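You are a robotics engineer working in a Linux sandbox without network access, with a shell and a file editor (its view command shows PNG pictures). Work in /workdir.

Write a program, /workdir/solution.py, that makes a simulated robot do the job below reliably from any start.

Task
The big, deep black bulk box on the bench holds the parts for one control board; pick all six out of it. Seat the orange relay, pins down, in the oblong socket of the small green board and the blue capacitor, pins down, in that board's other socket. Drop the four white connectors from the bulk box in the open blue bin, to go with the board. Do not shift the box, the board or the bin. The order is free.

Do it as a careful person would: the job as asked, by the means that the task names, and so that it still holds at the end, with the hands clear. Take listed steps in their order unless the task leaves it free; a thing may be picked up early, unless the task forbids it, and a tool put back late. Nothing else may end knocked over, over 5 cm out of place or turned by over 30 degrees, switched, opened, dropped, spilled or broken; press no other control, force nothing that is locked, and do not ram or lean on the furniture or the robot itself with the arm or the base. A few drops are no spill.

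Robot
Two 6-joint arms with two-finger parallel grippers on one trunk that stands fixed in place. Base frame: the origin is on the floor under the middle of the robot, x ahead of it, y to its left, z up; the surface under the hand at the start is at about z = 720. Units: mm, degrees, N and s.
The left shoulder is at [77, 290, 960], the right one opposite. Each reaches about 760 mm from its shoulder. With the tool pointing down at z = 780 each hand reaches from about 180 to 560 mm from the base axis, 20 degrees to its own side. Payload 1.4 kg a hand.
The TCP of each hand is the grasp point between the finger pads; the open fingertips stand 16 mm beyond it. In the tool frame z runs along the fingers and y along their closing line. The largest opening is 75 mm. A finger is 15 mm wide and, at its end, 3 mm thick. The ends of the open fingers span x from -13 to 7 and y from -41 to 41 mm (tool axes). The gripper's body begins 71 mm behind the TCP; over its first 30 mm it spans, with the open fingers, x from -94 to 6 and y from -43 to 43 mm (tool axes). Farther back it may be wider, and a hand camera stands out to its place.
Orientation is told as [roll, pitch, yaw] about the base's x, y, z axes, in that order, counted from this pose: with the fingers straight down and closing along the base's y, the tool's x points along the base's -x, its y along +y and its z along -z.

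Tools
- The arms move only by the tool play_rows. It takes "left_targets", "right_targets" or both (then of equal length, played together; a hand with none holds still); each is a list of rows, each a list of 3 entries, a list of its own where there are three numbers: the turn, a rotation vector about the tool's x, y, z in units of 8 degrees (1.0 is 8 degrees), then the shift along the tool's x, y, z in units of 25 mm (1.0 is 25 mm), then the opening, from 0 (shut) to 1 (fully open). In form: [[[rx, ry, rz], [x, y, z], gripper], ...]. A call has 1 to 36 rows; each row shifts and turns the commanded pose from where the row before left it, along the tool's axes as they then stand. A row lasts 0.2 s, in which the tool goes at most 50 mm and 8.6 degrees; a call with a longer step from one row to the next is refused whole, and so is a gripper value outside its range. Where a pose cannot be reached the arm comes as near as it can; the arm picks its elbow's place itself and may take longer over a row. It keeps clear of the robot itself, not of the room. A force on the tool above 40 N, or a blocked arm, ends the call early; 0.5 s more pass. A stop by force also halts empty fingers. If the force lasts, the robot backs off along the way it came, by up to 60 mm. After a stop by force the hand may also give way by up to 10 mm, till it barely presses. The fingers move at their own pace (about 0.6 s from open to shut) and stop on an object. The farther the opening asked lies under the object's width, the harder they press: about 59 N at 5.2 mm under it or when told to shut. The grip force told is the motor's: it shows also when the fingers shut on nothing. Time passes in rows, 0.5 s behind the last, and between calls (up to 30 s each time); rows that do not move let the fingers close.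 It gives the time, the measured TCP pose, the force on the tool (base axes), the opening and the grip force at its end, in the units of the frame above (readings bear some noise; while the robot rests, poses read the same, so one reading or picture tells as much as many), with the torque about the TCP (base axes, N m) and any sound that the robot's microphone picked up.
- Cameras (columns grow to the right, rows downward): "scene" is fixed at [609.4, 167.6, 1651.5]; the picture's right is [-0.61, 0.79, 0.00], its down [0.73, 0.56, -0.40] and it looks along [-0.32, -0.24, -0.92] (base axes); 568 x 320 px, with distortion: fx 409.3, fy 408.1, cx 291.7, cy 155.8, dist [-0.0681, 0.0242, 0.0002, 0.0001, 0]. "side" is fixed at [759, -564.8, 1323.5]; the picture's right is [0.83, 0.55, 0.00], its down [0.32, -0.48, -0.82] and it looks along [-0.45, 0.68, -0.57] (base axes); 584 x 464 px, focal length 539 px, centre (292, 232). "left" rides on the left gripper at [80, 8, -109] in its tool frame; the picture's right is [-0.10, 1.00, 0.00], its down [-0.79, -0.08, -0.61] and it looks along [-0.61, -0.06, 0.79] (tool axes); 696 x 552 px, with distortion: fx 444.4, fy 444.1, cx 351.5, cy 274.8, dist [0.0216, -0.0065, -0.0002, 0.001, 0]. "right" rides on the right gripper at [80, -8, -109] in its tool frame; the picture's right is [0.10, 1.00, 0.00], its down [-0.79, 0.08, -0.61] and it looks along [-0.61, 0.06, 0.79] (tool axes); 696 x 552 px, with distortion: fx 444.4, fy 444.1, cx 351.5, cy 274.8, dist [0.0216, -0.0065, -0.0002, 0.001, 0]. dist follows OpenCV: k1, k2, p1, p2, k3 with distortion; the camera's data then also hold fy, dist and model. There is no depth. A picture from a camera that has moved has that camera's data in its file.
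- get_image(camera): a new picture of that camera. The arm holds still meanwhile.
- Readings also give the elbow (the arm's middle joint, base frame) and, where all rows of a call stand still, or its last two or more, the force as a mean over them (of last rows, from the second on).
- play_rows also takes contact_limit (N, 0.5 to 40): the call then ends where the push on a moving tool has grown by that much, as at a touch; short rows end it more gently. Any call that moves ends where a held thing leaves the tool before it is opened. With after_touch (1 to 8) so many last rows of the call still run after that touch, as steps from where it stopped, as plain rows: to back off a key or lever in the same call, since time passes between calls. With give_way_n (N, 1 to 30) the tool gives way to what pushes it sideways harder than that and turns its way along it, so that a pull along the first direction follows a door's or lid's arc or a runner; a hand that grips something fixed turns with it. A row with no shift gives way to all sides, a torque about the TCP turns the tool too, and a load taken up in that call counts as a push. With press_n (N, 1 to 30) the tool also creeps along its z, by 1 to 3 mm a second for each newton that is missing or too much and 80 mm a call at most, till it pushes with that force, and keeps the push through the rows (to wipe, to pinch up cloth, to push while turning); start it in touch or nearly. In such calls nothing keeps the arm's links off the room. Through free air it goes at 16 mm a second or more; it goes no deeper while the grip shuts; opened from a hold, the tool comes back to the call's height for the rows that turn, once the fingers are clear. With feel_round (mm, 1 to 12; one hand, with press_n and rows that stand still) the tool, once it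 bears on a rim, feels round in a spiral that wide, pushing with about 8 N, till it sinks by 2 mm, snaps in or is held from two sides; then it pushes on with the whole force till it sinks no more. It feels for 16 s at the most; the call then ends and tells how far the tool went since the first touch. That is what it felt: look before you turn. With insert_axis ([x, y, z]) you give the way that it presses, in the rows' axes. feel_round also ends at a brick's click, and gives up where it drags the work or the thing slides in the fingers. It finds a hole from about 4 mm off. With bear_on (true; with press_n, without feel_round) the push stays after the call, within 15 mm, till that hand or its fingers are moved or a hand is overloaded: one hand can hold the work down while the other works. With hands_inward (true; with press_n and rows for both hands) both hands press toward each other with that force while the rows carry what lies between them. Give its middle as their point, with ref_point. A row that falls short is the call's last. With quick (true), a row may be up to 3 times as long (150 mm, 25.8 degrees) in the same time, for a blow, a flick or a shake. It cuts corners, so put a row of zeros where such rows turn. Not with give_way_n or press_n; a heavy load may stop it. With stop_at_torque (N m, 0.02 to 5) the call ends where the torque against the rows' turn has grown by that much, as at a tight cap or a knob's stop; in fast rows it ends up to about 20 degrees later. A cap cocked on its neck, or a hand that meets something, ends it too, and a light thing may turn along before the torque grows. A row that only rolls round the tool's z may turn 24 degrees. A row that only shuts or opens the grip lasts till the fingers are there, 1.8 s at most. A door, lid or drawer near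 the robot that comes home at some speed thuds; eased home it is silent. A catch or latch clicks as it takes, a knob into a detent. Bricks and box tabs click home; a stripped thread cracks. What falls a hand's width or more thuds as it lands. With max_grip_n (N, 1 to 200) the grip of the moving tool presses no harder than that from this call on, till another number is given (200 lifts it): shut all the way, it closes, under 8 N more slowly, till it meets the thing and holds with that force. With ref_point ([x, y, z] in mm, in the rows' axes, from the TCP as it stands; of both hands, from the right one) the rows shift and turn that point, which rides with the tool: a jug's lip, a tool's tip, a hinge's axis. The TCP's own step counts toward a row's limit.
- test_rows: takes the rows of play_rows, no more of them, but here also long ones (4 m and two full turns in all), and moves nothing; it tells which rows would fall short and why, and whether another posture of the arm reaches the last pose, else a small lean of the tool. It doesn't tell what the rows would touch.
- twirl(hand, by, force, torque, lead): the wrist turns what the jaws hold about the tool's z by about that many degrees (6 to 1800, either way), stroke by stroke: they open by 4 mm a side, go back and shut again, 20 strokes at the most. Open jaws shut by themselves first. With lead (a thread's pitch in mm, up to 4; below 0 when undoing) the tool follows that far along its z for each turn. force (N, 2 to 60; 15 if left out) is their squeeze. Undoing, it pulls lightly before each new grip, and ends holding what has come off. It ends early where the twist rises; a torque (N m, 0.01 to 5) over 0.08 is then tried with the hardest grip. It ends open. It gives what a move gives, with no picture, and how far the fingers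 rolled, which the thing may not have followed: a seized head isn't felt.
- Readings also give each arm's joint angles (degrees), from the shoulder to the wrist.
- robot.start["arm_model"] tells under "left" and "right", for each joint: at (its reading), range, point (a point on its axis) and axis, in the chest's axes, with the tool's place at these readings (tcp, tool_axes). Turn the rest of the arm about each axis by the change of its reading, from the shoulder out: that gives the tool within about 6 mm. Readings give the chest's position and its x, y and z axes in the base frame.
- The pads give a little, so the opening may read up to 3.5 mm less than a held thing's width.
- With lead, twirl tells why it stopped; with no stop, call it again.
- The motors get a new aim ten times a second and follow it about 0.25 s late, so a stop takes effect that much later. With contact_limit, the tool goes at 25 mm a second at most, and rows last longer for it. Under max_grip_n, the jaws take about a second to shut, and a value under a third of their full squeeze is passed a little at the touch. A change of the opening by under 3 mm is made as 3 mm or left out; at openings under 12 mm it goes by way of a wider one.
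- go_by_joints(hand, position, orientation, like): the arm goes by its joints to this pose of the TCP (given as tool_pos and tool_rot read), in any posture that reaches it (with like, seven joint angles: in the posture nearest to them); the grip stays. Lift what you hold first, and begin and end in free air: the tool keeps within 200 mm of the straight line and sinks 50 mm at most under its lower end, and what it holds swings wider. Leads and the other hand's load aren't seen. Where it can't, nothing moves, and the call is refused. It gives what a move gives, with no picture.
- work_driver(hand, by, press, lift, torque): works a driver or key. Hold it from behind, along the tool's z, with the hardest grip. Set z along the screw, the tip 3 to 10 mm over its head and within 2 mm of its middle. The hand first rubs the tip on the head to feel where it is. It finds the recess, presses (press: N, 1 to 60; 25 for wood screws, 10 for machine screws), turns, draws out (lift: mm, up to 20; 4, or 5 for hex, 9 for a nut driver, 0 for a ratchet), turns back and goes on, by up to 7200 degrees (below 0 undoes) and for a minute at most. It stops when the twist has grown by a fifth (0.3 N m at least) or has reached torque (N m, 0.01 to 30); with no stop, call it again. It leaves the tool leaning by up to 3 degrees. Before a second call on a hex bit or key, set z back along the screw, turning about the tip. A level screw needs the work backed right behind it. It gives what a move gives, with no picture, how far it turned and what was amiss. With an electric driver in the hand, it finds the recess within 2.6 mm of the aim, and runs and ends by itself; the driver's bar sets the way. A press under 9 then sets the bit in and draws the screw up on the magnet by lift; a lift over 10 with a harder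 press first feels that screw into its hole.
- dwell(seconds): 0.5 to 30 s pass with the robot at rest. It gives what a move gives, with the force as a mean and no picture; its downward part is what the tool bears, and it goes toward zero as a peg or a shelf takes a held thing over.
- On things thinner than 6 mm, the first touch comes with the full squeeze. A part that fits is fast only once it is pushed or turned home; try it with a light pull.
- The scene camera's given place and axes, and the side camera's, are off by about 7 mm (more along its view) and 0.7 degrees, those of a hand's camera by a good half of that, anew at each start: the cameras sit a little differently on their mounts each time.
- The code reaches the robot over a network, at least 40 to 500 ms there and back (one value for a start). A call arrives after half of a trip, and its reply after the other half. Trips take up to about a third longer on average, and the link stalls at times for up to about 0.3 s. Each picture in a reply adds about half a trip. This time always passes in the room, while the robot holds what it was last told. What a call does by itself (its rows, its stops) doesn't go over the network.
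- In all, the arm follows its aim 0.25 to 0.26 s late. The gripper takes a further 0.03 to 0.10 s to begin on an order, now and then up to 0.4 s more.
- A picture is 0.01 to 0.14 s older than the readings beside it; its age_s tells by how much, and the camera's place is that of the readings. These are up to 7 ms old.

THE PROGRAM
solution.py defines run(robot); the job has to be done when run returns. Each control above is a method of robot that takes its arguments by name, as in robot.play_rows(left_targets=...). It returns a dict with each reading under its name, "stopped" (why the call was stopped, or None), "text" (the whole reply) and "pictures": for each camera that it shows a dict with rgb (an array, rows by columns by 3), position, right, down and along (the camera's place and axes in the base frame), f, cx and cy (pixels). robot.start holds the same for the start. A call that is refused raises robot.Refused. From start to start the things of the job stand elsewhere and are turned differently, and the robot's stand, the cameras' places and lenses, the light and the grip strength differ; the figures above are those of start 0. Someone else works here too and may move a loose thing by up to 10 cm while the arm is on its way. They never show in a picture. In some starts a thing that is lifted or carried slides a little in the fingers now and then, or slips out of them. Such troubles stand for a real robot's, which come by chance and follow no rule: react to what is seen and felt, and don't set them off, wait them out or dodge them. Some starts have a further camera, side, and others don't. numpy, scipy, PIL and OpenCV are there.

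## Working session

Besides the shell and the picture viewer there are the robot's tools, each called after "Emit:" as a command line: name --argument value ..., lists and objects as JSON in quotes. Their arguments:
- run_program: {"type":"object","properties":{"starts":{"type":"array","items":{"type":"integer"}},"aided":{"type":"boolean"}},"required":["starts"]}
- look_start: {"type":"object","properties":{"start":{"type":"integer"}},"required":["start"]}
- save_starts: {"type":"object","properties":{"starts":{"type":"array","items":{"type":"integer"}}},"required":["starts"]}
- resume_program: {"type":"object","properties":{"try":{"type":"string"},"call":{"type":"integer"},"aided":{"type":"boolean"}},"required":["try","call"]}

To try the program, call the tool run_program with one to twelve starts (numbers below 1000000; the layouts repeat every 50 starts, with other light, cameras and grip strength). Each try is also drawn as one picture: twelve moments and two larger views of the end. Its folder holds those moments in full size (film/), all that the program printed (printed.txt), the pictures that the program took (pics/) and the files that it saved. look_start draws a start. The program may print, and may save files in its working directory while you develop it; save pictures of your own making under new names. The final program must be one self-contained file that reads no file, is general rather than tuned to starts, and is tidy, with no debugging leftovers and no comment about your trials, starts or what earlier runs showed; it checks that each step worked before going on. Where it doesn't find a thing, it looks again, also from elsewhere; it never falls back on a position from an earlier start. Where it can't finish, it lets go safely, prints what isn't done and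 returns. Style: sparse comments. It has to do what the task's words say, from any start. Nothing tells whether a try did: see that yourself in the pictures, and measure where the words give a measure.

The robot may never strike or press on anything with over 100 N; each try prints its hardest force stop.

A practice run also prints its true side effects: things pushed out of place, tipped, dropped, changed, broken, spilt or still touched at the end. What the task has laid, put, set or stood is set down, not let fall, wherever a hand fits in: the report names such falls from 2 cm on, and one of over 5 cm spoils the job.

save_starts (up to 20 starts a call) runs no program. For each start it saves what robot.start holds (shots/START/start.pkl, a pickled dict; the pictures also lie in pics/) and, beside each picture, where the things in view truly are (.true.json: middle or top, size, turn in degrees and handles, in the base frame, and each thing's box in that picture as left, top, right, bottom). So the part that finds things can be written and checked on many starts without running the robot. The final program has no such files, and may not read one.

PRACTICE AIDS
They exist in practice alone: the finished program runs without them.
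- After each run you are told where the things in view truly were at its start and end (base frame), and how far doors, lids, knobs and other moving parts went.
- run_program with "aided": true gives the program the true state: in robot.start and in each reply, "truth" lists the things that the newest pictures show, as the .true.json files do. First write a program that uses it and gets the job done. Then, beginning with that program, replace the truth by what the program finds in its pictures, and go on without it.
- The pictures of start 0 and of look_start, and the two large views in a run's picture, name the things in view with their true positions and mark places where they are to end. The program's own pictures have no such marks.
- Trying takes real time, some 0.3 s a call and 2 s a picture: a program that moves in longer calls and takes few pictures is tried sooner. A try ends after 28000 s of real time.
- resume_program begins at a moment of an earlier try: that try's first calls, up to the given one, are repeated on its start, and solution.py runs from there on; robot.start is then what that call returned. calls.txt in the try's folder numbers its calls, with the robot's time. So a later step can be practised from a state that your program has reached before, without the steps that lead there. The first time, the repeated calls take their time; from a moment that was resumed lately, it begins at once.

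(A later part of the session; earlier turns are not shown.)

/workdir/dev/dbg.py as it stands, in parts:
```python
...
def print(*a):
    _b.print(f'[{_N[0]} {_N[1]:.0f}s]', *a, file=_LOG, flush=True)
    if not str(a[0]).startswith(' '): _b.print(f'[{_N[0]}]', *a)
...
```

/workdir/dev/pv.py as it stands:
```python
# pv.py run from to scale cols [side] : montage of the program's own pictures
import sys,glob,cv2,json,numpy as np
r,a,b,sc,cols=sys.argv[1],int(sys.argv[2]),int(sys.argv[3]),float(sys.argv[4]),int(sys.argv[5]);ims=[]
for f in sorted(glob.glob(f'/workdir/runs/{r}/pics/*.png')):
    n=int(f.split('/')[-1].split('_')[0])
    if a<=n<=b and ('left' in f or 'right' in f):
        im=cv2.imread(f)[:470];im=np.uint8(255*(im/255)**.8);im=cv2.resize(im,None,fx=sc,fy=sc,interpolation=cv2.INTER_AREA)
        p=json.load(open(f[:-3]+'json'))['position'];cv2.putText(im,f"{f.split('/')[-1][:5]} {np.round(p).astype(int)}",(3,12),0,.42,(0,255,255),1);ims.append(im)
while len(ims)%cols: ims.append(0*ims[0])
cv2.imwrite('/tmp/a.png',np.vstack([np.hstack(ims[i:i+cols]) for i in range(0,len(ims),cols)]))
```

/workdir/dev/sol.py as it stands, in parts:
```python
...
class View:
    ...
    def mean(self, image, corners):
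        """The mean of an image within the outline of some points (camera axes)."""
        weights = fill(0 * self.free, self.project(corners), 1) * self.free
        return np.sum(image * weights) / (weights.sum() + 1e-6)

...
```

View /tmp/b.png

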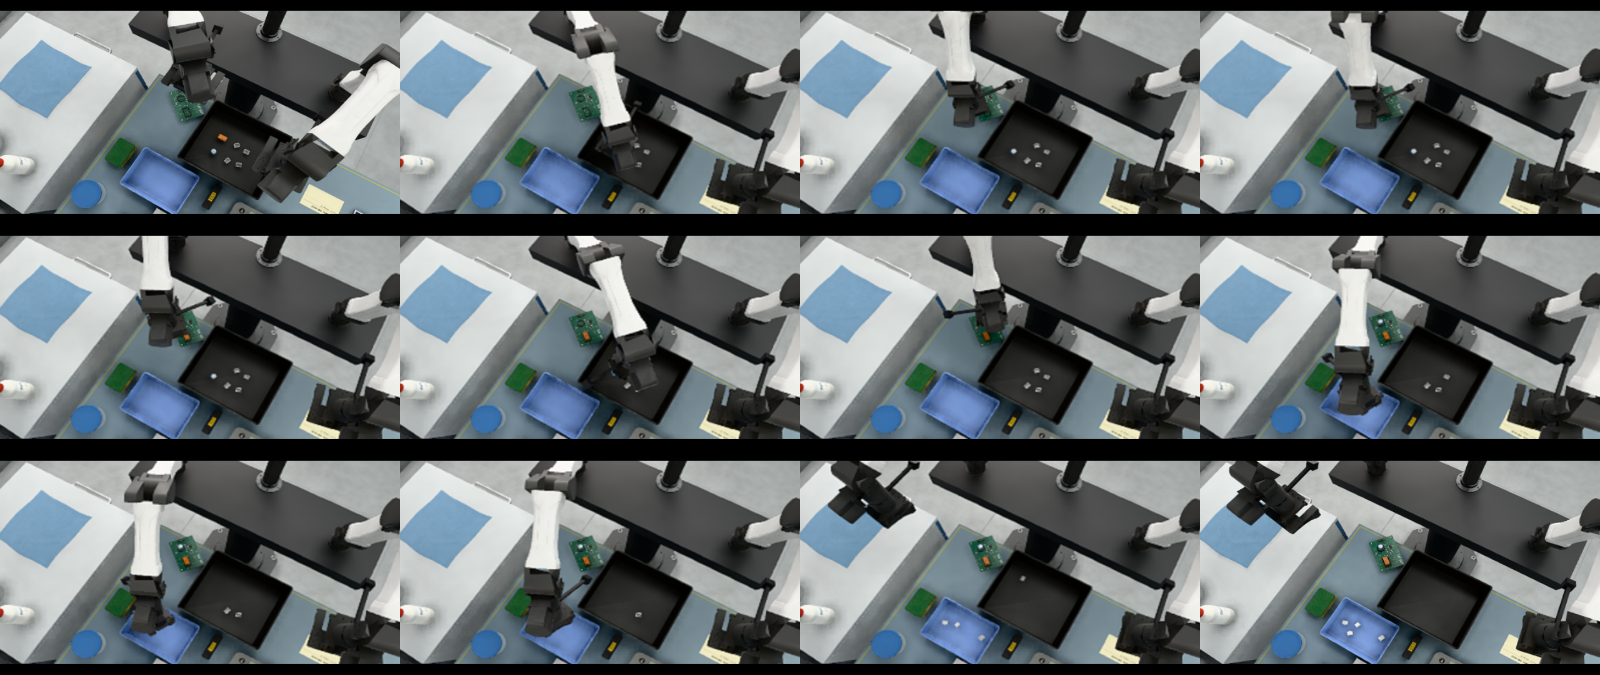

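```bash
cd /workdir/dev; python3 - <<'E'
import cv2,glob,numpy as np
F=sorted(glob.glob('/workdir/runs/042_start400/film/*.png'))
ims=[cv2.imread(f,0).astype(np.float32) for f in F]
for f,i in zip(F,ims):
    e=[]
    for y in range(265,320):
        x0=int(467-(y-249)*0.62);r=i[y,x0-12:x0+12];lo,hi=r[:4].min(),r[-3:].mean();e.append(x0+12-((r-lo)/(hi-lo+1e-3)).clip(0,1)[6:].sum())
    print(f.split('/')[-1],round(np.mean(e),2))
E
```

```text
00_0s.png 441.59
01_28s.png 445.76
02_53s.png 445.77
03_74s.png 445.77
04_101s.png 445.78
05_134s.png 445.77
06_170s.png 445.77
07_215s.png 445.71
08_271s.png 445.74
09_319s.png 445.72
10_401s.png 444.35
11_470s.png 444.36
```

```bash
cd /workdir/dev; python3 pv.py 042_start400 220 256 0.42 5
```

```text
(no output)
```

View /tmp/a.png

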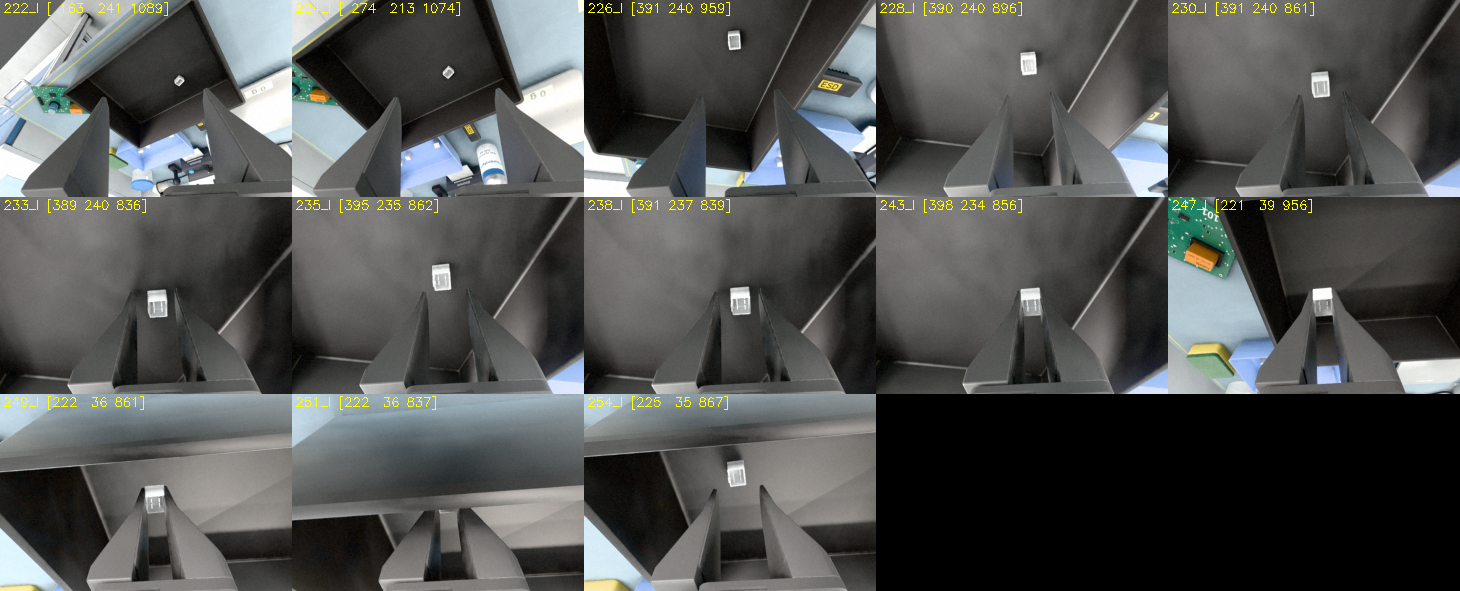

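Emit:
run_program --starts '[512,513,514,515,516,517,518,519,520,521,522,523]'

```text
start 512: the program ran to its end; ended at 339 s after 178 calls; force stops 0; side effects: none; picture: runs/043_start512/film.png
truly, at the start (base frame, mm): orange relay middle [360.0, 55.0, 736.0], turned -90.0 degrees; green board relay socket top [322.0, -170.0, 728.0], turned 39.0 degrees; blue capacitor middle [420.0, 55.0, 738.0], turned -90.0 degrees; green board capacitor socket top [369.0, -132.0, 728.0], turned 39.0 degrees; white connector middle [420.0, 150.0, 732.0], turned -70.0 degrees; blue parts bin middle [595.0, -40.0, 745.0], turned -90.0 degrees; white connector middle [425.0, 110.0, 732.0], turned -20.0 degrees; white connector middle [365.0, 150.0, 732.0], turned -90.0 degrees; white connector middle [360.0, 110.0, 732.0], turned -45.0 degrees; green control board middle [357.0, -157.0, 727.0], turned 39.0 degrees; black bulk box middle [380.0, 110.0, 762.0], turned 0.0 degrees; sponge middle [580.0, -210.0, 736.0]; parts scale tare button middle [554.0, 235.0, 739.0], slid to -0.0 (shut 0.0, open 2.0); board brush middle [560.0, 130.0, 736.0], turned 0.0 degrees; flux remover spray button middle [670.0, 135.0, 862.0], slid to -0.0 (shut 0.0, open 3.0); job card middle [400.0, 450.0, 720.0], turned -90.0 degrees
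truly, at the end (base frame, mm): orange relay middle [321.0, -170.0, 740.0], turned -141.0 degrees; green board relay socket top [322.0, -170.0, 728.0], turned 39.0 degrees; blue capacitor middle [369.0, -131.0, 742.0], turned 68.0 degrees; green board capacitor socket top [369.0, -132.0, 728.0], turned 39.0 degrees; white connector middle [578.0, -18.0, 731.0], turned 156.0 degrees; blue parts bin middle [595.0, -40.0, 745.0], turned -90.0 degrees; white connector middle [642.0, -93.0, 731.0], turned -149.0 degrees; white connector middle [581.0, -85.0, 733.0], turned -63.0 degrees; white connector middle [598.0, -63.0, 732.0], turned 35.0 degrees; job card middle [400.0, 450.0, 720.0], turned -90.0 degrees; green control board middle [357.0, -157.0, 727.0], turned 39.0 degrees; blue wiping cloth middle [482.0, -592.0, 801.0], its own corners [[359.0, -466.0, 801.0], [355.0, -705.0, 802.0], [596.0, -712.0, 801.0], [601.0, -473.0, 801.0]], 100% lying open; black bulk box middle [380.0, 110.0, 762.0], turned 0.0 degrees; parts scale tare button middle [554.0, 235.0, 739.0], slid to -0.0 (shut 0.0, open 2.0); blue ink pad middle [400.0, 600.0, 726.0], turned -90.0 degrees; sponge middle [580.0, -210.0, 736.0]
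truly, parts that move: parts scale tare button slides from 0 (shut) to 2 (open) mm: -0 at the start, -0 to -0 on the way, -0 at the end; flux remover spray button slides from 0 (shut) to 3 (open) mm: -0 at the start, -0 to -0 on the way, -0 at the end; top cabinet drawer slides from 0 (shut) to 420 (open) mm: 0 at the start, 0 to 0 on the way, 0 at the end; print button slides from 0 (shut) to 3 (open) mm: -0 at the start, -0 to -0 on the way, -0 at the end; label printer switch turns from 0 (shut) to 60 (open) degrees: 0 at the start, 0 to 0 on the way, 0 at the end

start 513: the program ran to its end; ended at 360 s after 186 calls; force stops 0; side effects: none; picture: runs/043_start513/film.png
truly, at the start (base frame, mm): orange relay middle [360.0, 5.0, 736.0], turned -90.0 degrees; green board relay socket top [334.0, -152.0, 728.0], turned 2.0 degrees; blue capacitor middle [420.0, 5.0, 738.0], turned -90.0 degrees; green board capacitor socket top [394.0, -150.0, 728.0], turned 2.0 degrees; white connector middle [420.0, 100.0, 732.0], turned -70.0 degrees; blue parts bin middle [595.0, -90.0, 745.0], turned -90.0 degrees; white connector middle [425.0, 60.0, 732.0], turned -20.0 degrees; white connector middle [365.0, 100.0, 732.0], turned -90.0 degrees; white connector middle [360.0, 60.0, 732.0], turned -45.0 degrees; green control board middle [369.0, -163.0, 727.0], turned 2.0 degrees; black bulk box middle [380.0, 60.0, 762.0], turned 0.0 degrees; sponge middle [580.0, -260.0, 736.0]; parts scale tare button middle [554.0, 185.0, 739.0], slid to -0.0 (shut 0.0, open 2.0); board brush middle [560.0, 80.0, 736.0], turned 0.0 degrees; job card middle [400.0, 400.0, 720.0], turned -90.0 degrees; flux remover spray button middle [670.0, 85.0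, 862.0], slid to -0.0 (shut 0.0, open 3.0)
truly, at the end (base frame, mm): orange relay middle [333.0, -151.0, 740.0], turned -178.0 degrees; green board relay socket top [334.0, -152.0, 728.0], turned 2.0 degrees; blue capacitor middle [394.0, -150.0, 742.0], turned 134.0 degrees; green board capacitor socket top [394.0, -150.0, 728.0], turned 2.0 degrees; white connector middle [566.0, -62.0, 732.0], turned 127.0 degrees; blue parts bin middle [595.0, -90.0, 745.0], turned -90.0 degrees; white connector middle [570.0, -128.0, 733.0], turned 168.0 degrees; white connector middle [585.0, -165.0, 732.0], turned -88.0 degrees; white connector middle [588.0, -113.0, 732.0], turned 67.0 degrees; job card middle [400.0, 400.0, 720.0], turned -90.0 degrees; green control board middle [369.0, -163.0, 727.0], turned 2.0 degrees; blue ink pad middle [400.0, 550.0, 726.0], turned -90.0 degrees; sponge middle [580.0, -260.0, 736.0]; parts scale tare button middle [554.0, 185.0, 739.0], slid to -0.0 (shut 0.0, open 2.0); blue wiping cloth middle [482.0, -642.0, 801.0], its own corners [[359.0, -516.0, 801.0], [355.0, -755.0, 802.0], [596.0, -762.0, 801.0], [601.0, -523.0, 801.0]], 100% lying open; black bulk box middle [380.0, 60.0, 762.0], turned 0.0 degrees
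truly, parts that move: parts scale tare button slides from 0 (shut) to 2 (open) mm: -0 at the start, -0 to -0 on the way, -0 at the end; flux remover spray button slides from 0 (shut) to 3 (open) mm: -0 at the start, -0 to -0 on the way, -0 at the end; print button slides from 0 (shut) to 3 (open) mm: -0 at the start, -0 to -0 on the way, -0 at the end; label printer switch turns from 0 (shut) to 60 (open) degrees: 0 at the start, 0 to 0 on the way, 0 at the end

start 514: the program ran to its end; ended at 472 s after 234 calls; force stops 0; side effects: none; picture: runs/043_start514/film.png
truly, at the start (base frame, mm): orange relay middle [410.0, 55.0, 736.0], turned -90.0 degrees; green board relay socket top [411.0, -263.0, 728.0], turned 105.0 degrees; blue capacitor middle [470.0, 55.0, 738.0], turned -90.0 degrees; green board capacitor socket top [396.0, -205.0, 728.0], turned 105.0 degrees; white connector middle [470.0, 150.0, 732.0], turned -70.0 degrees; blue parts bin middle [645.0, -40.0, 745.0], turned -90.0 degrees; white connector middle [475.0, 110.0, 732.0], turned -20.0 degrees; white connector middle [415.0, 150.0, 732.0], turned -90.0 degrees; white connector middle [410.0, 110.0, 732.0], turned -45.0 degrees; black bulk box middle [430.0, 110.0, 762.0], turned 0.0 degrees; green control board middle [414.0, -226.0, 727.0], turned 105.0 degrees
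truly, at the end (base frame, mm): orange relay middle [410.0, -265.0, 737.0], turned -76.0 degrees; green board relay socket top [411.0, -264.0, 725.0], turned 105.0 degrees; blue capacitor middle [393.0, -207.0, 742.0], turned 117.0 degrees; green board capacitor socket top [395.0, -206.0, 728.0], turned 105.0 degrees; white connector middle [622.0, -122.0, 732.0], turned -162.0 degrees; blue parts bin middle [645.0, -40.0, 745.0], turned -90.0 degrees; white connector middle [623.0, -93.0, 733.0], turned -157.0 degrees; white connector middle [653.0, -107.0, 732.0], turned -123.0 degrees; white connector middle [666.0, -60.0, 731.0], turned -32.0 degrees; green control board middle [413.0, -227.0, 727.0], turned 105.0 degrees; job card middle [450.0, 450.0, 720.0], turned -90.0 degrees; black bulk box middle [431.0, 110.0, 762.0], turned 0.0 degrees; blue wiping cloth middle [532.0, -592.0, 801.0], its own corners [[409.0, -466.0, 801.0], [405.0, -705.0, 802.0], [646.0, -712.0, 801.0], [651.0, -473.0, 801.0]], 100% lying open; parts scale tare button middle [604.0, 235.0, 739.0], slid to -0.0 (shut 0.0, open 2.0); sponge middle [630.0, -210.0, 736.0]; board brush middle [610.0, 130.0, 736.0], turned 0.0 degrees
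truly, parts that move: top cabinet drawer slides from 0 (shut) to 420 (open) mm: 0 at the start, 0 to 0 on the way, 0 at the end; parts scale tare button slides from 0 (shut) to 2 (open) mm: -0 at the start, -0 to -0 on the way, -0 at the end; flux remover spray button slides from 0 (shut) to 3 (open) mm: -0 at the start, -0 to -0 on the way, -0 at the end; print button slides from 0 (shut) to 3 (open) mm: -0 at the start, -0 to -0 on the way, -0 at the end; label printer switch turns from 0 (shut) to 60 (open) degrees: 0 at the start, 0 to 0 on the way, 0 at the end

start 515: the program ran to its end; ended at 439 s after 218 calls; force stops 0; side effects: none; picture: runs/043_start515/film.png
truly, at the start (base frame, mm): orange relay middle [360.0, 55.0, 736.0], turned -90.0 degrees; green board relay socket top [468.0, -167.0, 728.0], turned -97.0 degrees; blue capacitor middle [420.0, 55.0, 738.0], turned -90.0 degrees; green board capacitor socket top [461.0, -226.0, 728.0], turned -97.0 degrees; white connector middle [420.0, 150.0, 732.0], turned -70.0 degrees; blue parts bin middle [595.0, -40.0, 745.0], turned -90.0 degrees; white connector middle [425.0, 110.0, 732.0], turned -20.0 degrees; white connector middle [365.0, 150.0, 732.0], turned -90.0 degrees; white connector middle [360.0, 110.0, 732.0], turned -45.0 degrees; black bulk box middle [380.0, 110.0, 762.0], turned 0.0 degrees; parts scale tare button middle [554.0, 235.0, 739.0], slid to -0.0 (shut 0.0, open 2.0); green control board middle [452.0, -200.0, 727.0], turned -97.0 degrees; board brush middle [560.0, 130.0, 736.0], turned 0.0 degrees; job card middle [400.0, 450.0, 720.0], turned -90.0 degrees; flux remover spray button middle [670.0, 135.0, 862.0], slid to -0.0 (shut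 0.0, open 3.0); flux remover can middle [670.0, 135.0, 785.0], turned -90.0 degrees
truly, at the end (base frame, mm): orange relay middle [467.0, -167.0, 740.0], turned -98.0 degrees; green board relay socket top [468.0, -167.0, 728.0], turned -97.0 degrees; blue capacitor middle [460.0, -226.0, 742.0], turned -160.0 degrees; green board capacitor socket top [460.0, -226.0, 728.0], turned -97.0 degrees; white connector middle [648.0, -40.0, 732.0], turned -157.0 degrees; blue parts bin middle [595.0, -40.0, 745.0], turned -90.0 degrees; white connector middle [566.0, -5.0, 732.0], turned 171.0 degrees; white connector middle [592.0, -95.0, 732.0], turned -47.0 degrees; white connector middle [603.0, -46.0, 731.0], turned 35.0 degrees; job card middle [400.0, 450.0, 720.0], turned -90.0 degrees; green control board middle [451.0, -200.0, 727.0], turned -97.0 degrees; blue wiping cloth middle [482.0, -592.0, 801.0], its own corners [[359.0, -466.0, 801.0], [355.0, -705.0, 802.0], [596.0, -712.0, 801.0], [601.0, -473.0, 801.0]], 100% lying open; black bulk box middle [380.0, 110.0, 762.0], turned 0.0 degrees; parts scale tare button middle [554.0, 235.0, 739.0], slid to -0.0 (shut 0.0, open 2.0); blue ink pad middle [400.0, 600.0, 726.0], turned -90.0 degrees; sponge middle [580.0, -210.0, 736.0]
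truly, parts that move: parts scale tare button slides from 0 (shut) to 2 (open) mm: -0 at the start, -0 to -0 on the way, -0 at the end; flux remover spray button slides from 0 (shut) to 3 (open) mm: -0 at the start, -0 to -0 on the way, -0 at the end; print button slides from 0 (shut) to 3 (open) mm: -0 at the start, -0 to -0 on the way, -0 at the end; label printer switch turns from 0 (shut) to 60 (open) degrees: 0 at the start, 0 to 0 on the way, 0 at the end; top cabinet drawer slides from 0 (shut) to 420 (open) mm: 0 at the start, 0 to 0 on the way, 0 at the end

start 516: the program ran to its end; ended at 474 s after 276 calls; force stops 0; side effects: none; picture: runs/043_start516/film.png
truly, at the start (base frame, mm): orange relay middle [410.0, 55.0, 736.0], turned -90.0 degrees; green board relay socket top [491.0, -119.0, 728.0], turned -108.0 degrees; blue capacitor middle [470.0, 55.0, 738.0], turned -90.0 degrees; green board capacitor socket top [473.0, -176.0, 728.0], turned -108.0 degrees; white connector middle [470.0, 150.0, 732.0], turned -70.0 degrees; blue parts bin middle [645.0, -40.0, 745.0], turned -90.0 degrees; white connector middle [475.0, 110.0, 732.0], turned -20.0 degrees; white connector middle [415.0, 150.0, 732.0], turned -90.0 degrees; white connector middle [410.0, 110.0, 732.0], turned -45.0 degrees; black bulk box middle [430.0, 110.0, 762.0], turned 0.0 degrees; green control board middle [469.0, -148.0, 727.0], turned -108.0 degrees; parts scale tare button middle [604.0, 235.0, 739.0], slid to -0.0 (shut 0.0, open 2.0); board brush middle [610.0, 130.0, 736.0], turned 0.0 degrees; job card middle [450.0, 450.0, 720.0], turned -90.0 degrees; flux remover spray button middle [720.0, 135.0, 862.0], slid to -0.0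 (shut 0.0, open 3.0); sponge middle [630.0, -210.0, 736.0]
truly, at the end (base frame, mm): orange relay middle [491.0, -119.0, 740.0], turned -107.0 degrees; green board relay socket top [491.0, -119.0, 728.0], turned -108.0 degrees; blue capacitor middle [473.0, -174.0, 742.0], turned -136.0 degrees; green board capacitor socket top [473.0, -176.0, 728.0], turned -108.0 degrees; white connector middle [617.0, -108.0, 731.0], turned -76.0 degrees; blue parts bin middle [645.0, -40.0, 745.0], turned -90.0 degrees; white connector middle [660.0, -32.0, 732.0], turned -115.0 degrees; white connector middle [650.0, -108.0, 732.0], turned -119.0 degrees; white connector middle [656.0, -70.0, 731.0], turned 132.0 degrees; job card middle [450.0, 450.0, 720.0], turned -90.0 degrees; green control board middle [469.0, -148.0, 727.0], turned -108.0 degrees; black bulk box middle [430.0, 110.0, 762.0], turned 0.0 degrees; blue wiping cloth middle [532.0, -592.0, 801.0], its own corners [[409.0, -466.0, 801.0], [405.0, -705.0, 802.0], [646.0, -712.0, 801.0], [651.0, -473.0, 801.0]], 100% lying open; blue ink pad middle [450.0, 600.0, 726.0], turned -90.0 degrees; parts scale tare button middle [604.0, 235.0, 739.0], slid to -0.0 (shut 0.0, open 2.0); sponge middle [630.0, -210.0, 736.0]
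truly, parts that move: parts scale tare button slides from 0 (shut) to 2 (open) mm: -0 at the start, -0 to -0 on the way, -0 at the end; flux remover spray button slides from 0 (shut) to 3 (open) mm: -0 at the start, -0 to -0 on the way, -0 at the end; print button slides from 0 (shut) to 3 (open) mm: -0 at the start, -0 to -0 on the way, -0 at the end; label printer switch turns from 0 (shut) to 60 (open) degrees: 0 at the start, 0 to 0 on the way, 0 at the end

start 517: the program ran to its end; ended at 451 s after 244 calls; force stops 0; side effects: none; picture: runs/043_start517/film.png
truly, at the start (base frame, mm): orange relay middle [410.0, 5.0, 736.0], turned -90.0 degrees; green board relay socket top [419.0, -245.0, 728.0], turned -13.0 degrees; blue capacitor middle [470.0, 5.0, 738.0], turned -90.0 degrees; green board capacitor socket top [477.0, -259.0, 728.0], turned -13.0 degrees; white connector middle [470.0, 100.0, 732.0], turned -70.0 degrees; blue parts bin middle [645.0, -90.0, 745.0], turned -90.0 degrees; white connector middle [475.0, 60.0, 732.0], turned -20.0 degrees; white connector middle [415.0, 100.0, 732.0], turned -90.0 degrees; white connector middle [410.0, 60.0, 732.0], turned -45.0 degrees; green control board middle [450.0, -265.0, 727.0], turned -13.0 degrees; black bulk box middle [430.0, 60.0, 762.0], turned 0.0 degrees; sponge middle [630.0, -260.0, 736.0]; board brush middle [610.0, 80.0, 736.0], turned 0.0 degrees; parts scale tare button middle [604.0, 185.0, 739.0], slid to -0.0 (shut 0.0, open 2.0)
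truly, at the end (base frame, mm): orange relay middle [417.0, -244.0, 740.0], turned 166.0 degrees; green board relay socket top [418.0, -245.0, 728.0], turned -13.0 degrees; blue capacitor middle [477.0, -258.0, 742.0], turned 116.0 degrees; green board capacitor socket top [476.0, -259.0, 728.0], turned -13.0 degrees; white connector middle [622.0, -126.0, 731.0], turned -25.0 degrees; blue parts bin middle [645.0, -90.0, 745.0], turned -90.0 degrees; white connector middle [654.0, -169.0, 731.0], turned 177.0 degrees; white connector middle [639.0, -63.0, 732.0], turned 135.0 degrees; white connector middle [673.0, -108.0, 732.0], turned 154.0 degrees; job card middle [450.0, 400.0, 720.0], turned -90.0 degrees; green control board middle [449.0, -265.0, 727.0], turned -13.0 degrees; blue ink pad middle [450.0, 550.0, 726.0], turned -90.0 degrees; black bulk box middle [430.0, 60.0, 762.0], turned 0.0 degrees; sponge middle [630.0, -260.0, 736.0]; parts scale tare button middle [604.0, 185.0, 739.0], slid to -0.0 (shut 0.0, open 2.0); blue wiping cloth middle [532.0, -642.0, 801.0], its own corners [[409.0, -516.0, 801.0], [405.0, -755.0, 802.0], [646.0, -762.0, 801.0], [651.0, -523.0, 801.0]], 100% lying open
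truly, parts that move: parts scale tare button slides from 0 (shut) to 2 (open) mm: -0 at the start, -0 to -0 on the way, -0 at the end; top cabinet drawer slides from 0 (shut) to 420 (open) mm: 0 at the start, 0 to 0 on the way, 0 at the end; flux remover spray button slides from 0 (shut) to 3 (open) mm: -0 at the start, -0 to -0 on the way, -0 at the end; print button slides from 0 (shut) to 3 (open) mm: -0 at the start, -0 to -0 on the way, -0 at the end; label printer switch turns from 0 (shut) to 60 (open) degrees: 0 at the start, 0 to 0 on the way, 0 at the end

start 518: the program ran to its end; ended at 614 s after 335 calls; force stops 0; side effects: none; picture: runs/043_start518/film.png
truly, at the start (base frame, mm): orange relay middle [410.0, 105.0, 736.0], turned -90.0 degrees; green board relay socket top [419.0, -172.0, 728.0], turned -155.0 degrees; blue capacitor middle [470.0, 105.0, 738.0], turned -90.0 degrees; green board capacitor socket top [364.0, -198.0, 728.0], turned -155.0 degrees; white connector middle [470.0, 200.0, 732.0], turned -70.0 degrees; blue parts bin middle [645.0, 10.0, 745.0], turned -90.0 degrees; white connector middle [475.0, 160.0, 732.0], turned -20.0 degrees; white connector middle [415.0, 200.0, 732.0], turned -90.0 degrees; white connector middle [410.0, 160.0, 732.0], turned -45.0 degrees; black bulk box middle [430.0, 160.0, 762.0], turned 0.0 degrees; green control board middle [382.0, -176.0, 727.0], turned -155.0 degrees; board brush middle [610.0, 180.0, 736.0], turned 0.0 degrees; parts scale tare button middle [604.0, 285.0, 739.0], slid to -0.0 (shut 0.0, open 2.0); flux remover spray button middle [720.0, 185.0, 862.0], slid to -0.0 (shut 0.0, open 3.0); sponge middle [630.0, -160.0, 736.0];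 flux remover can middle [720.0, 185.0, 785.0], turned -90.0 degrees
truly, at the end (base frame, mm): orange relay middle [419.0, -171.0, 740.0], turned -155.0 degrees; green board relay socket top [419.0, -172.0, 728.0], turned -155.0 degrees; blue capacitor middle [365.0, -199.0, 742.0], turned 133.0 degrees; green board capacitor socket top [365.0, -198.0, 728.0], turned -155.0 degrees; white connector middle [626.0, -47.0, 733.0], turned 31.0 degrees; blue parts bin middle [645.0, 10.0, 745.0], turned -90.0 degrees; white connector middle [685.0, -25.0, 732.0], turned 104.0 degrees; white connector middle [660.0, -60.0, 731.0], turned 70.0 degrees; white connector middle [657.0, -14.0, 732.0], turned 30.0 degrees; green control board middle [382.0, -176.0, 727.0], turned -155.0 degrees; black bulk box middle [429.0, 161.0, 762.0], turned 0.0 degrees; job card middle [450.0, 500.0, 720.0], turned -90.0 degrees; blue wiping cloth middle [532.0, -542.0, 801.0], its own corners [[409.0, -416.0, 801.0], [405.0, -655.0, 802.0], [646.0, -662.0, 801.0], [651.0, -423.0, 801.0]], 100% lying open; parts scale tare button middle [604.0, 285.0, 739.0], slid to -0.0 (shut 0.0, open 2.0); board brush middle [610.0, 180.0, 736.0], turned 0.0 degrees; top cabinet drawer middle [524.0, -540.0, 670.0], slid to 0.0 (shut 0.0, open 420.0)
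truly, parts that move: parts scale tare button slides from 0 (shut) to 2 (open) mm: -0 at the start, -0 to -0 on the way, -0 at the end; flux remover spray button slides from 0 (shut) to 3 (open) mm: -0 at the start, -0 to -0 on the way, -0 at the end; top cabinet drawer slides from 0 (shut) to 420 (open) mm: 0 at the start, 0 to 0 on the way, 0 at the end; print button slides from 0 (shut) to 3 (open) mm: -0 at the start, -0 to -0 on the way, -0 at the end; label printer switch turns from 0 (shut) to 60 (open) degrees: 0 at the start, 0 to 0 on the way, 0 at the end

start 519: the program ran to its end; ended at 1205 s after 576 calls; force stops 0; side effects: none; picture: runs/043_start519/film.png
truly, at the start (base frame, mm): orange relay middle [360.0, 5.0, 736.0], turned -90.0 degrees; green board relay socket top [324.0, -162.0, 728.0], turned -70.0 degrees; blue capacitor middle [420.0, 5.0, 738.0], turned -90.0 degrees; green board capacitor socket top [345.0, -218.0, 728.0], turned -70.0 degrees; white connector middle [420.0, 100.0, 732.0], turned -70.0 degrees; blue parts bin middle [595.0, -90.0, 745.0], turned -90.0 degrees; white connector middle [425.0, 60.0, 732.0], turned -20.0 degrees; white connector middle [365.0, 100.0, 732.0], turned -90.0 degrees; white connector middle [360.0, 60.0, 732.0], turned -45.0 degrees; black bulk box middle [380.0, 60.0, 762.0], turned 0.0 degrees; green control board middle [325.0, -199.0, 727.0], turned -70.0 degrees; board brush middle [560.0, 80.0, 736.0], turned 0.0 degrees; parts scale tare button middle [554.0, 185.0, 739.0], slid to -0.0 (shut 0.0, open 2.0); flux remover spray button middle [670.0, 85.0, 862.0], slid to -0.0 (shut 0.0, open 3.0); job card middle [400.0, 400.0, 720.0], turned -90.0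 degrees; flux remover can middle [670.0, 85.0, 785.0], turned -90.0 degrees
truly, at the end (base frame, mm): orange relay middle [323.0, -163.0, 740.0], turned 110.0 degrees; green board relay socket top [324.0, -162.0, 728.0], turned -70.0 degrees; blue capacitor middle [344.0, -219.0, 742.0], turned 50.0 degrees; green board capacitor socket top [345.0, -218.0, 728.0], turned -70.0 degrees; white connector middle [567.0, -117.0, 732.0], turned 125.0 degrees; blue parts bin middle [595.0, -90.0, 745.0], turned -90.0 degrees; white connector middle [598.0, -94.0, 732.0], turned -114.0 degrees; white connector middle [586.0, -63.0, 732.0], turned 119.0 degrees; white connector middle [613.0, -132.0, 732.0], turned 29.0 degrees; job card middle [400.0, 400.0, 720.0], turned -90.0 degrees; green control board middle [325.0, -199.0, 727.0], turned -70.0 degrees; blue ink pad middle [400.0, 550.0, 726.0], turned -90.0 degrees; sponge middle [580.0, -260.0, 736.0]; parts scale tare button middle [554.0, 185.0, 739.0], slid to -0.0 (shut 0.0, open 2.0); blue wiping cloth middle [482.0, -642.0, 801.0], its own corners [[360.0, -516.0, 801.0], [355.0, -755.0, 802.0], [597.0, -762.0, 801.0], [601.0, -523.0, 801.0]], 100% lying open; black bulk box middle [380.0, 60.0, 762.0], turned 0.0 degrees
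truly, parts that move: parts scale tare button slides from 0 (shut) to 2 (open) mm: -0 at the start, -0 to -0 on the way, -0 at the end; flux remover spray button slides from 0 (shut) to 3 (open) mm: -0 at the start, -0 to -0 on the way, -0 at the end; top cabinet drawer slides from 0 (shut) to 420 (open) mm: 0 at the start, 0 to 0 on the way, 0 at the end; label printer switch turns from 0 (shut) to 60 (open) degrees: 0 at the start, 0 to 0 on the way, 0 at the end; print button slides from 0 (shut) to 3 (open) mm: -0 at the start, -0 to -0 on the way, -0 at the end

start 520: the program ran to its end; ended at 416 s after 233 calls; force stops 0; side effects: none; picture: runs/043_start520/film.png
truly, at the start (base frame, mm): orange relay middle [310.0, 105.0, 736.0], turned -90.0 degrees; green board relay socket top [303.0, -145.0, 728.0], turned -128.0 degrees; blue capacitor middle [370.0, 105.0, 738.0], turned -90.0 degrees; green board capacitor socket top [266.0, -192.0, 728.0], turned -128.0 degrees; white connector middle [370.0, 200.0, 732.0], turned -70.0 degrees; blue parts bin middle [545.0, 10.0, 745.0], turned -90.0 degrees; white connector middle [375.0, 160.0, 732.0], turned -20.0 degrees; white connector middle [315.0, 200.0, 732.0], turned -90.0 degrees; white connector middle [310.0, 160.0, 732.0], turned -45.0 degrees; green control board middle [272.0, -165.0, 727.0], turned -128.0 degrees; black bulk box middle [330.0, 160.0, 762.0], turned 0.0 degrees; sponge middle [530.0, -160.0, 736.0]; parts scale tare button middle [504.0, 285.0, 739.0], slid to -0.0 (shut 0.0, open 2.0); flux remover spray button middle [620.0, 185.0, 862.0], slid to -0.0 (shut 0.0, open 3.0); board brush middle [510.0, 180.0, 736.0], turned 0.0 degrees;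 flux remover can middle [620.0, 185.0, 785.0], turned -90.0 degrees
truly, at the end (base frame, mm): orange relay middle [304.0, -146.0, 740.0], turned -129.0 degrees; green board relay socket top [303.0, -145.0, 728.0], turned -128.0 degrees; blue capacitor middle [265.0, -193.0, 742.0], turned 180.0 degrees; green board capacitor socket top [266.0, -192.0, 728.0], turned -128.0 degrees; white connector middle [547.0, 45.0, 732.0], turned 65.0 degrees; blue parts bin middle [545.0, 10.0, 745.0], turned -90.0 degrees; white connector middle [549.0, 19.0, 732.0], turned -95.0 degrees; white connector middle [554.0, -24.0, 732.0], turned -64.0 degrees; white connector middle [545.0, -51.0, 732.0], turned 24.0 degrees; blue wiping cloth middle [432.0, -542.0, 801.0], its own corners [[309.0, -416.0, 801.0], [305.0, -655.0, 802.0], [546.0, -662.0, 801.0], [551.0, -423.0, 801.0]], 100% lying open; parts scale tare button middle [504.0, 285.0, 739.0], slid to -0.0 (shut 0.0, open 2.0); job card middle [350.0, 500.0, 720.0], turned -90.0 degrees; black bulk box middle [330.0, 160.0, 762.0], turned 0.0 degrees; green control board middle [272.0, -165.0, 727.0], turned -128.0 degrees; board brush middle [510.0, 180.0, 736.0], turned 0.0 degrees; flux remover spray button middle [620.0, 185.0, 862.0], slid to -0.0 (shut 0.0, open 3.0)
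truly, parts that move: parts scale tare button slides from 0 (shut) to 2 (open) mm: -0 at the start, -0 to -0 on the way, -0 at the end; flux remover spray button slides from 0 (shut) to 3 (open) mm: -0 at the start, -0 to -0 on the way, -0 at the end; print button slides from 0 (shut) to 3 (open) mm: -0 at the start, -0 to -0 on the way, -0 at the end; label printer switch turns from 0 (shut) to 60 (open) degrees: 0 at the start, 0 to 0 on the way, 0 at the end; top cabinet drawer slides from 0 (shut) to 420 (open) mm: 0 at the start, 0 to 0 on the way, 0 at the end

start 521: the program ran to its end; ended at 499 s after 233 calls; force stops 0; side effects: none; picture: runs/043_start521/film.png
truly, at the start (base frame, mm): orange relay middle [410.0, 55.0, 736.0], turned -90.0 degrees; green board relay socket top [496.0, -223.0, 728.0], turned -155.0 degrees; blue capacitor middle [470.0, 55.0, 738.0], turned -90.0 degrees; green board capacitor socket top [442.0, -249.0, 728.0], turned -155.0 degrees; white connector middle [470.0, 150.0, 732.0], turned -70.0 degrees; blue parts bin middle [645.0, -40.0, 745.0], turned -90.0 degrees; white connector middle [475.0, 110.0, 732.0], turned -20.0 degrees; white connector middle [415.0, 150.0, 732.0], turned -90.0 degrees; white connector middle [410.0, 110.0, 732.0], turned -45.0 degrees; black bulk box middle [430.0, 110.0, 762.0], turned 0.0 degrees; green control board middle [459.0, -227.0, 727.0], turned -155.0 degrees; parts scale tare button middle [604.0, 235.0, 739.0], slid to -0.0 (shut 0.0, open 2.0); board brush middle [610.0, 130.0, 736.0], turned 0.0 degrees; job card middle [450.0, 450.0, 720.0], turned -90.0 degrees; flux remover spray button middle [720.0, 135.0, 862.0], slid to -0.0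 (shut 0.0, open 3.0); sponge middle [630.0, -210.0, 736.0]
truly, at the end (base frame, mm): orange relay middle [494.0, -222.0, 740.0], turned -154.0 degrees; green board relay socket top [496.0, -223.0, 728.0], turned -155.0 degrees; blue capacitor middle [441.0, -249.0, 742.0], turned -140.0 degrees; green board capacitor socket top [442.0, -249.0, 728.0], turned -155.0 degrees; white connector middle [592.0, -12.0, 731.0], turned -22.0 degrees; blue parts bin middle [645.0, -40.0, 745.0], turned -90.0 degrees; white connector middle [651.0, -82.0, 731.0], turned 41.0 degrees; white connector middle [665.0, -59.0, 732.0], turned -104.0 degrees; white connector middle [679.0, -85.0, 732.0], turned 101.0 degrees; job card middle [450.0, 450.0, 720.0], turned -90.0 degrees; green control board middle [459.0, -227.0, 727.0], turned -155.0 degrees; black bulk box middle [431.0, 110.0, 762.0], turned 0.0 degrees; blue wiping cloth middle [532.0, -592.0, 801.0], its own corners [[410.0, -466.0, 801.0], [405.0, -705.0, 802.0], [647.0, -712.0, 801.0], [651.0, -473.0, 801.0]], 100% lying open; blue ink pad middle [450.0, 600.0, 726.0], turned -90.0 degrees; parts scale tare button middle [604.0, 235.0, 739.0], slid to -0.0 (shut 0.0, open 2.0); sponge middle [630.0, -210.0, 736.0]
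truly, parts that move: parts scale tare button slides from 0 (shut) to 2 (open) mm: -0 at the start, -0 to -0 on the way, -0 at the end; flux remover spray button slides from 0 (shut) to 3 (open) mm: -0 at the start, -0 to -0 on the way, -0 at the end; print button slides from 0 (shut) to 3 (open) mm: -0 at the start, -0 to -0 on the way, -0 at the end; label printer switch turns from 0 (shut) to 60 (open) degrees: 0 at the start, 0 to 0 on the way, 0 at the end

start 522: the program ran to its end; ended at 358 s after 189 calls; force stops 0; side effects: none; picture: runs/043_start522/film.png
truly, at the start (base frame, mm): orange relay middle [360.0, 55.0, 736.0], turned -90.0 degrees; green board relay socket top [423.0, -91.0, 728.0], turned -77.0 degrees; blue capacitor middle [420.0, 55.0, 738.0], turned -90.0 degrees; green board capacitor socket top [436.0, -150.0, 728.0], turned -77.0 degrees; white connector middle [420.0, 150.0, 732.0], turned -70.0 degrees; blue parts bin middle [595.0, -40.0, 745.0], turned -90.0 degrees; white connector middle [425.0, 110.0, 732.0], turned -20.0 degrees; white connector middle [365.0, 150.0, 732.0], turned -90.0 degrees; white connector middle [360.0, 110.0, 732.0], turned -45.0 degrees; black bulk box middle [380.0, 110.0, 762.0], turned 0.0 degrees; parts scale tare button middle [554.0, 235.0, 739.0], slid to -0.0 (shut 0.0, open 2.0); green control board middle [419.0, -128.0, 727.0], turned -77.0 degrees; board brush middle [560.0, 130.0, 736.0], turned 0.0 degrees; job card middle [400.0, 450.0, 720.0], turned -90.0 degrees; flux remover spray button middle [670.0, 135.0, 862.0], slid to -0.0 (shut 0.0, open 3.0); flux remover can middle [670.0, 135.0, 785.0], turned -90.0 degrees
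truly, at the end (base frame, mm): orange relay middle [422.0, -92.0, 740.0], turned 103.0 degrees; green board relay socket top [423.0, -91.0, 728.0], turned -77.0 degrees; blue capacitor middle [435.0, -150.0, 742.0], turned 57.0 degrees; green board capacitor socket top [436.0, -150.0, 728.0], turned -77.0 degrees; white connector middle [568.0, -15.0, 732.0], turned 156.0 degrees; blue parts bin middle [595.0, -40.0, 745.0], turned -90.0 degrees; white connector middle [606.0, 23.0, 733.0], turned 93.0 degrees; white connector middle [584.0, -89.0, 733.0], turned -68.0 degrees; white connector middle [594.0, -67.0, 733.0], turned 58.0 degrees; job card middle [400.0, 450.0, 720.0], turned -90.0 degrees; blue wiping cloth middle [482.0, -592.0, 801.0], its own corners [[359.0, -466.0, 801.0], [355.0, -705.0, 802.0], [596.0, -712.0, 801.0], [601.0, -473.0, 801.0]], 100% lying open; black bulk box middle [380.0, 110.0, 762.0], turned 0.0 degrees; green control board middle [419.0, -128.0, 727.0], turned -77.0 degrees; parts scale tare button middle [554.0, 235.0, 739.0], slid to -0.0 (shut 0.0, open 2.0); blue ink pad middle [400.0, 600.0, 726.0], turned -90.0 degrees; sponge middle [580.0, -210.0, 736.0]
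truly, parts that move: parts scale tare button slides from 0 (shut) to 2 (open) mm: -0 at the start, -0 to -0 on the way, -0 at the end; flux remover spray button slides from 0 (shut) to 3 (open) mm: -0 at the start, -0 to -0 on the way, -0 at the end; print button slides from 0 (shut) to 3 (open) mm: -0 at the start, -0 to -0 on the way, -0 at the end; label printer switch turns from 0 (shut) to 60 (open) degrees: 0 at the start, 0 to 0 on the way, 0 at the end

start 523: the program ran to its end; ended at 559 s after 264 calls; force stops 0; side effects: none; picture: runs/043_start523/film.png
truly, at the start (base frame, mm): orange relay middle [360.0, 55.0, 736.0], turned -90.0 degrees; green board relay socket top [300.0, -202.0, 728.0], turned 45.0 degrees; blue capacitor middle [420.0, 55.0, 738.0], turned -90.0 degrees; green board capacitor socket top [342.0, -160.0, 728.0], turned 45.0 degrees; white connector middle [420.0, 150.0, 732.0], turned -70.0 degrees; blue parts bin middle [595.0, -40.0, 745.0], turned -90.0 degrees; white connector middle [425.0, 110.0, 732.0], turned -20.0 degrees; white connector middle [365.0, 150.0, 732.0], turned -90.0 degrees; white connector middle [360.0, 110.0, 732.0], turned -45.0 degrees; green control board middle [333.0, -186.0, 727.0], turned 45.0 degrees; black bulk box middle [380.0, 110.0, 762.0], turned 0.0 degrees; board brush middle [560.0, 130.0, 736.0], turned 0.0 degrees; sponge middle [580.0, -210.0, 736.0]; parts scale tare button middle [554.0, 235.0, 739.0], slid to -0.0 (shut 0.0, open 2.0); flux remover spray button middle [670.0, 135.0, 862.0], slid to -0.0 (shut 0.0, open 3.0); flux remover can middle [670.0, 135.0, 785.0], turned -90.0 degrees
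truly, at the end (base frame, mm): orange relay middle [299.0, -203.0, 740.0], turned -135.0 degrees; green board relay socket top [300.0, -202.0, 728.0], turned 45.0 degrees; blue capacitor middle [342.0, -159.0, 742.0], turned -163.0 degrees; green board capacitor socket top [342.0, -160.0, 728.0], turned 45.0 degrees; white connector middle [556.0, -98.0, 733.0], turned -93.0 degrees; blue parts bin middle [595.0, -40.0, 745.0], turned -90.0 degrees; white connector middle [581.0, -10.0, 733.0], turned 129.0 degrees; white connector middle [618.0, -121.0, 731.0], turned -135.0 degrees; white connector middle [615.0, -73.0, 733.0], turned 81.0 degrees; job card middle [400.0, 450.0, 720.0], turned -90.0 degrees; green control board middle [333.0, -186.0, 727.0], turned 45.0 degrees; blue wiping cloth middle [482.0, -592.0, 801.0], its own corners [[359.0, -466.0, 801.0], [355.0, -705.0, 802.0], [596.0, -712.0, 801.0], [601.0, -473.0, 801.0]], 100% lying open; parts scale tare button middle [554.0, 235.0, 739.0], slid to -0.0 (shut 0.0, open 2.0); black bulk box middle [380.0, 110.0, 762.0], turned 0.0 degrees; blue ink pad middle [400.0, 600.0, 726.0], turned -90.0 degrees; sponge middle [580.0, -210.0, 736.0]
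truly, parts that move: parts scale tare button slides from 0 (shut) to 2 (open) mm: -0 at the start, -0 to -0 on the way, -0 at the end; flux remover spray button slides from 0 (shut) to 3 (open) mm: -0 at the start, -0 to -0 on the way, -0 at the end; print button slides from 0 (shut) to 3 (open) mm: -0 at the start, -0 to -0 on the way, -0 at the end; label printer switch turns from 0 (shut) to 60 (open) degrees: 0 at the start, 0 to 0 on the way, 0 at the end
```

View /workdir/runs/043_start519/film.png

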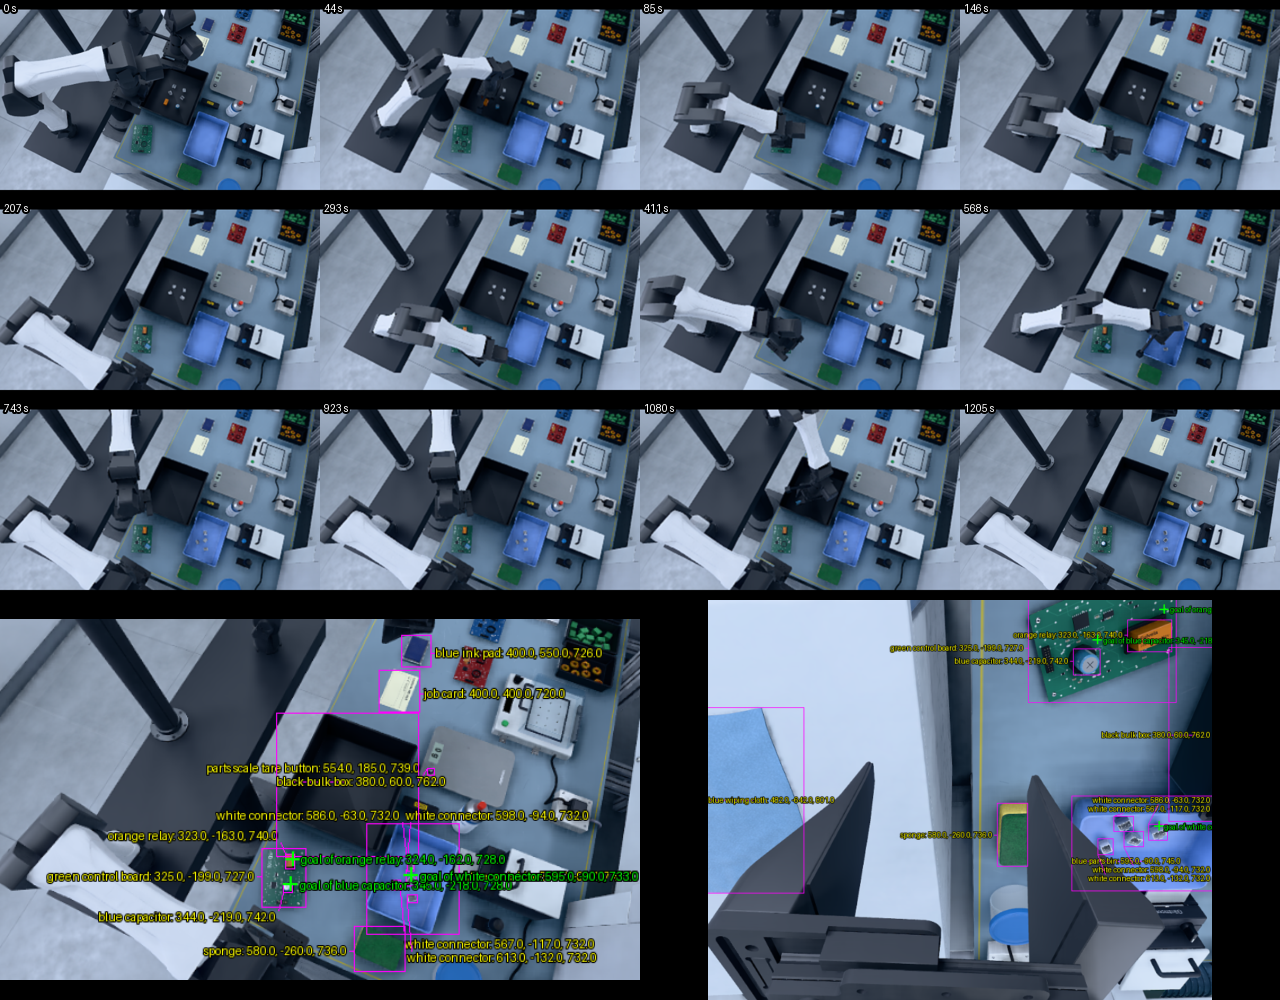

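```bash
cd /workdir/dev; cat ../runs/043_*/printed.txt; ls ../runs/043_start519/pics/*.png | wc -l;  ls ../runs/043_start519/pics/*.png | tail -1
```

```text
230
../runs/043_start519/pics/633_right.png
```

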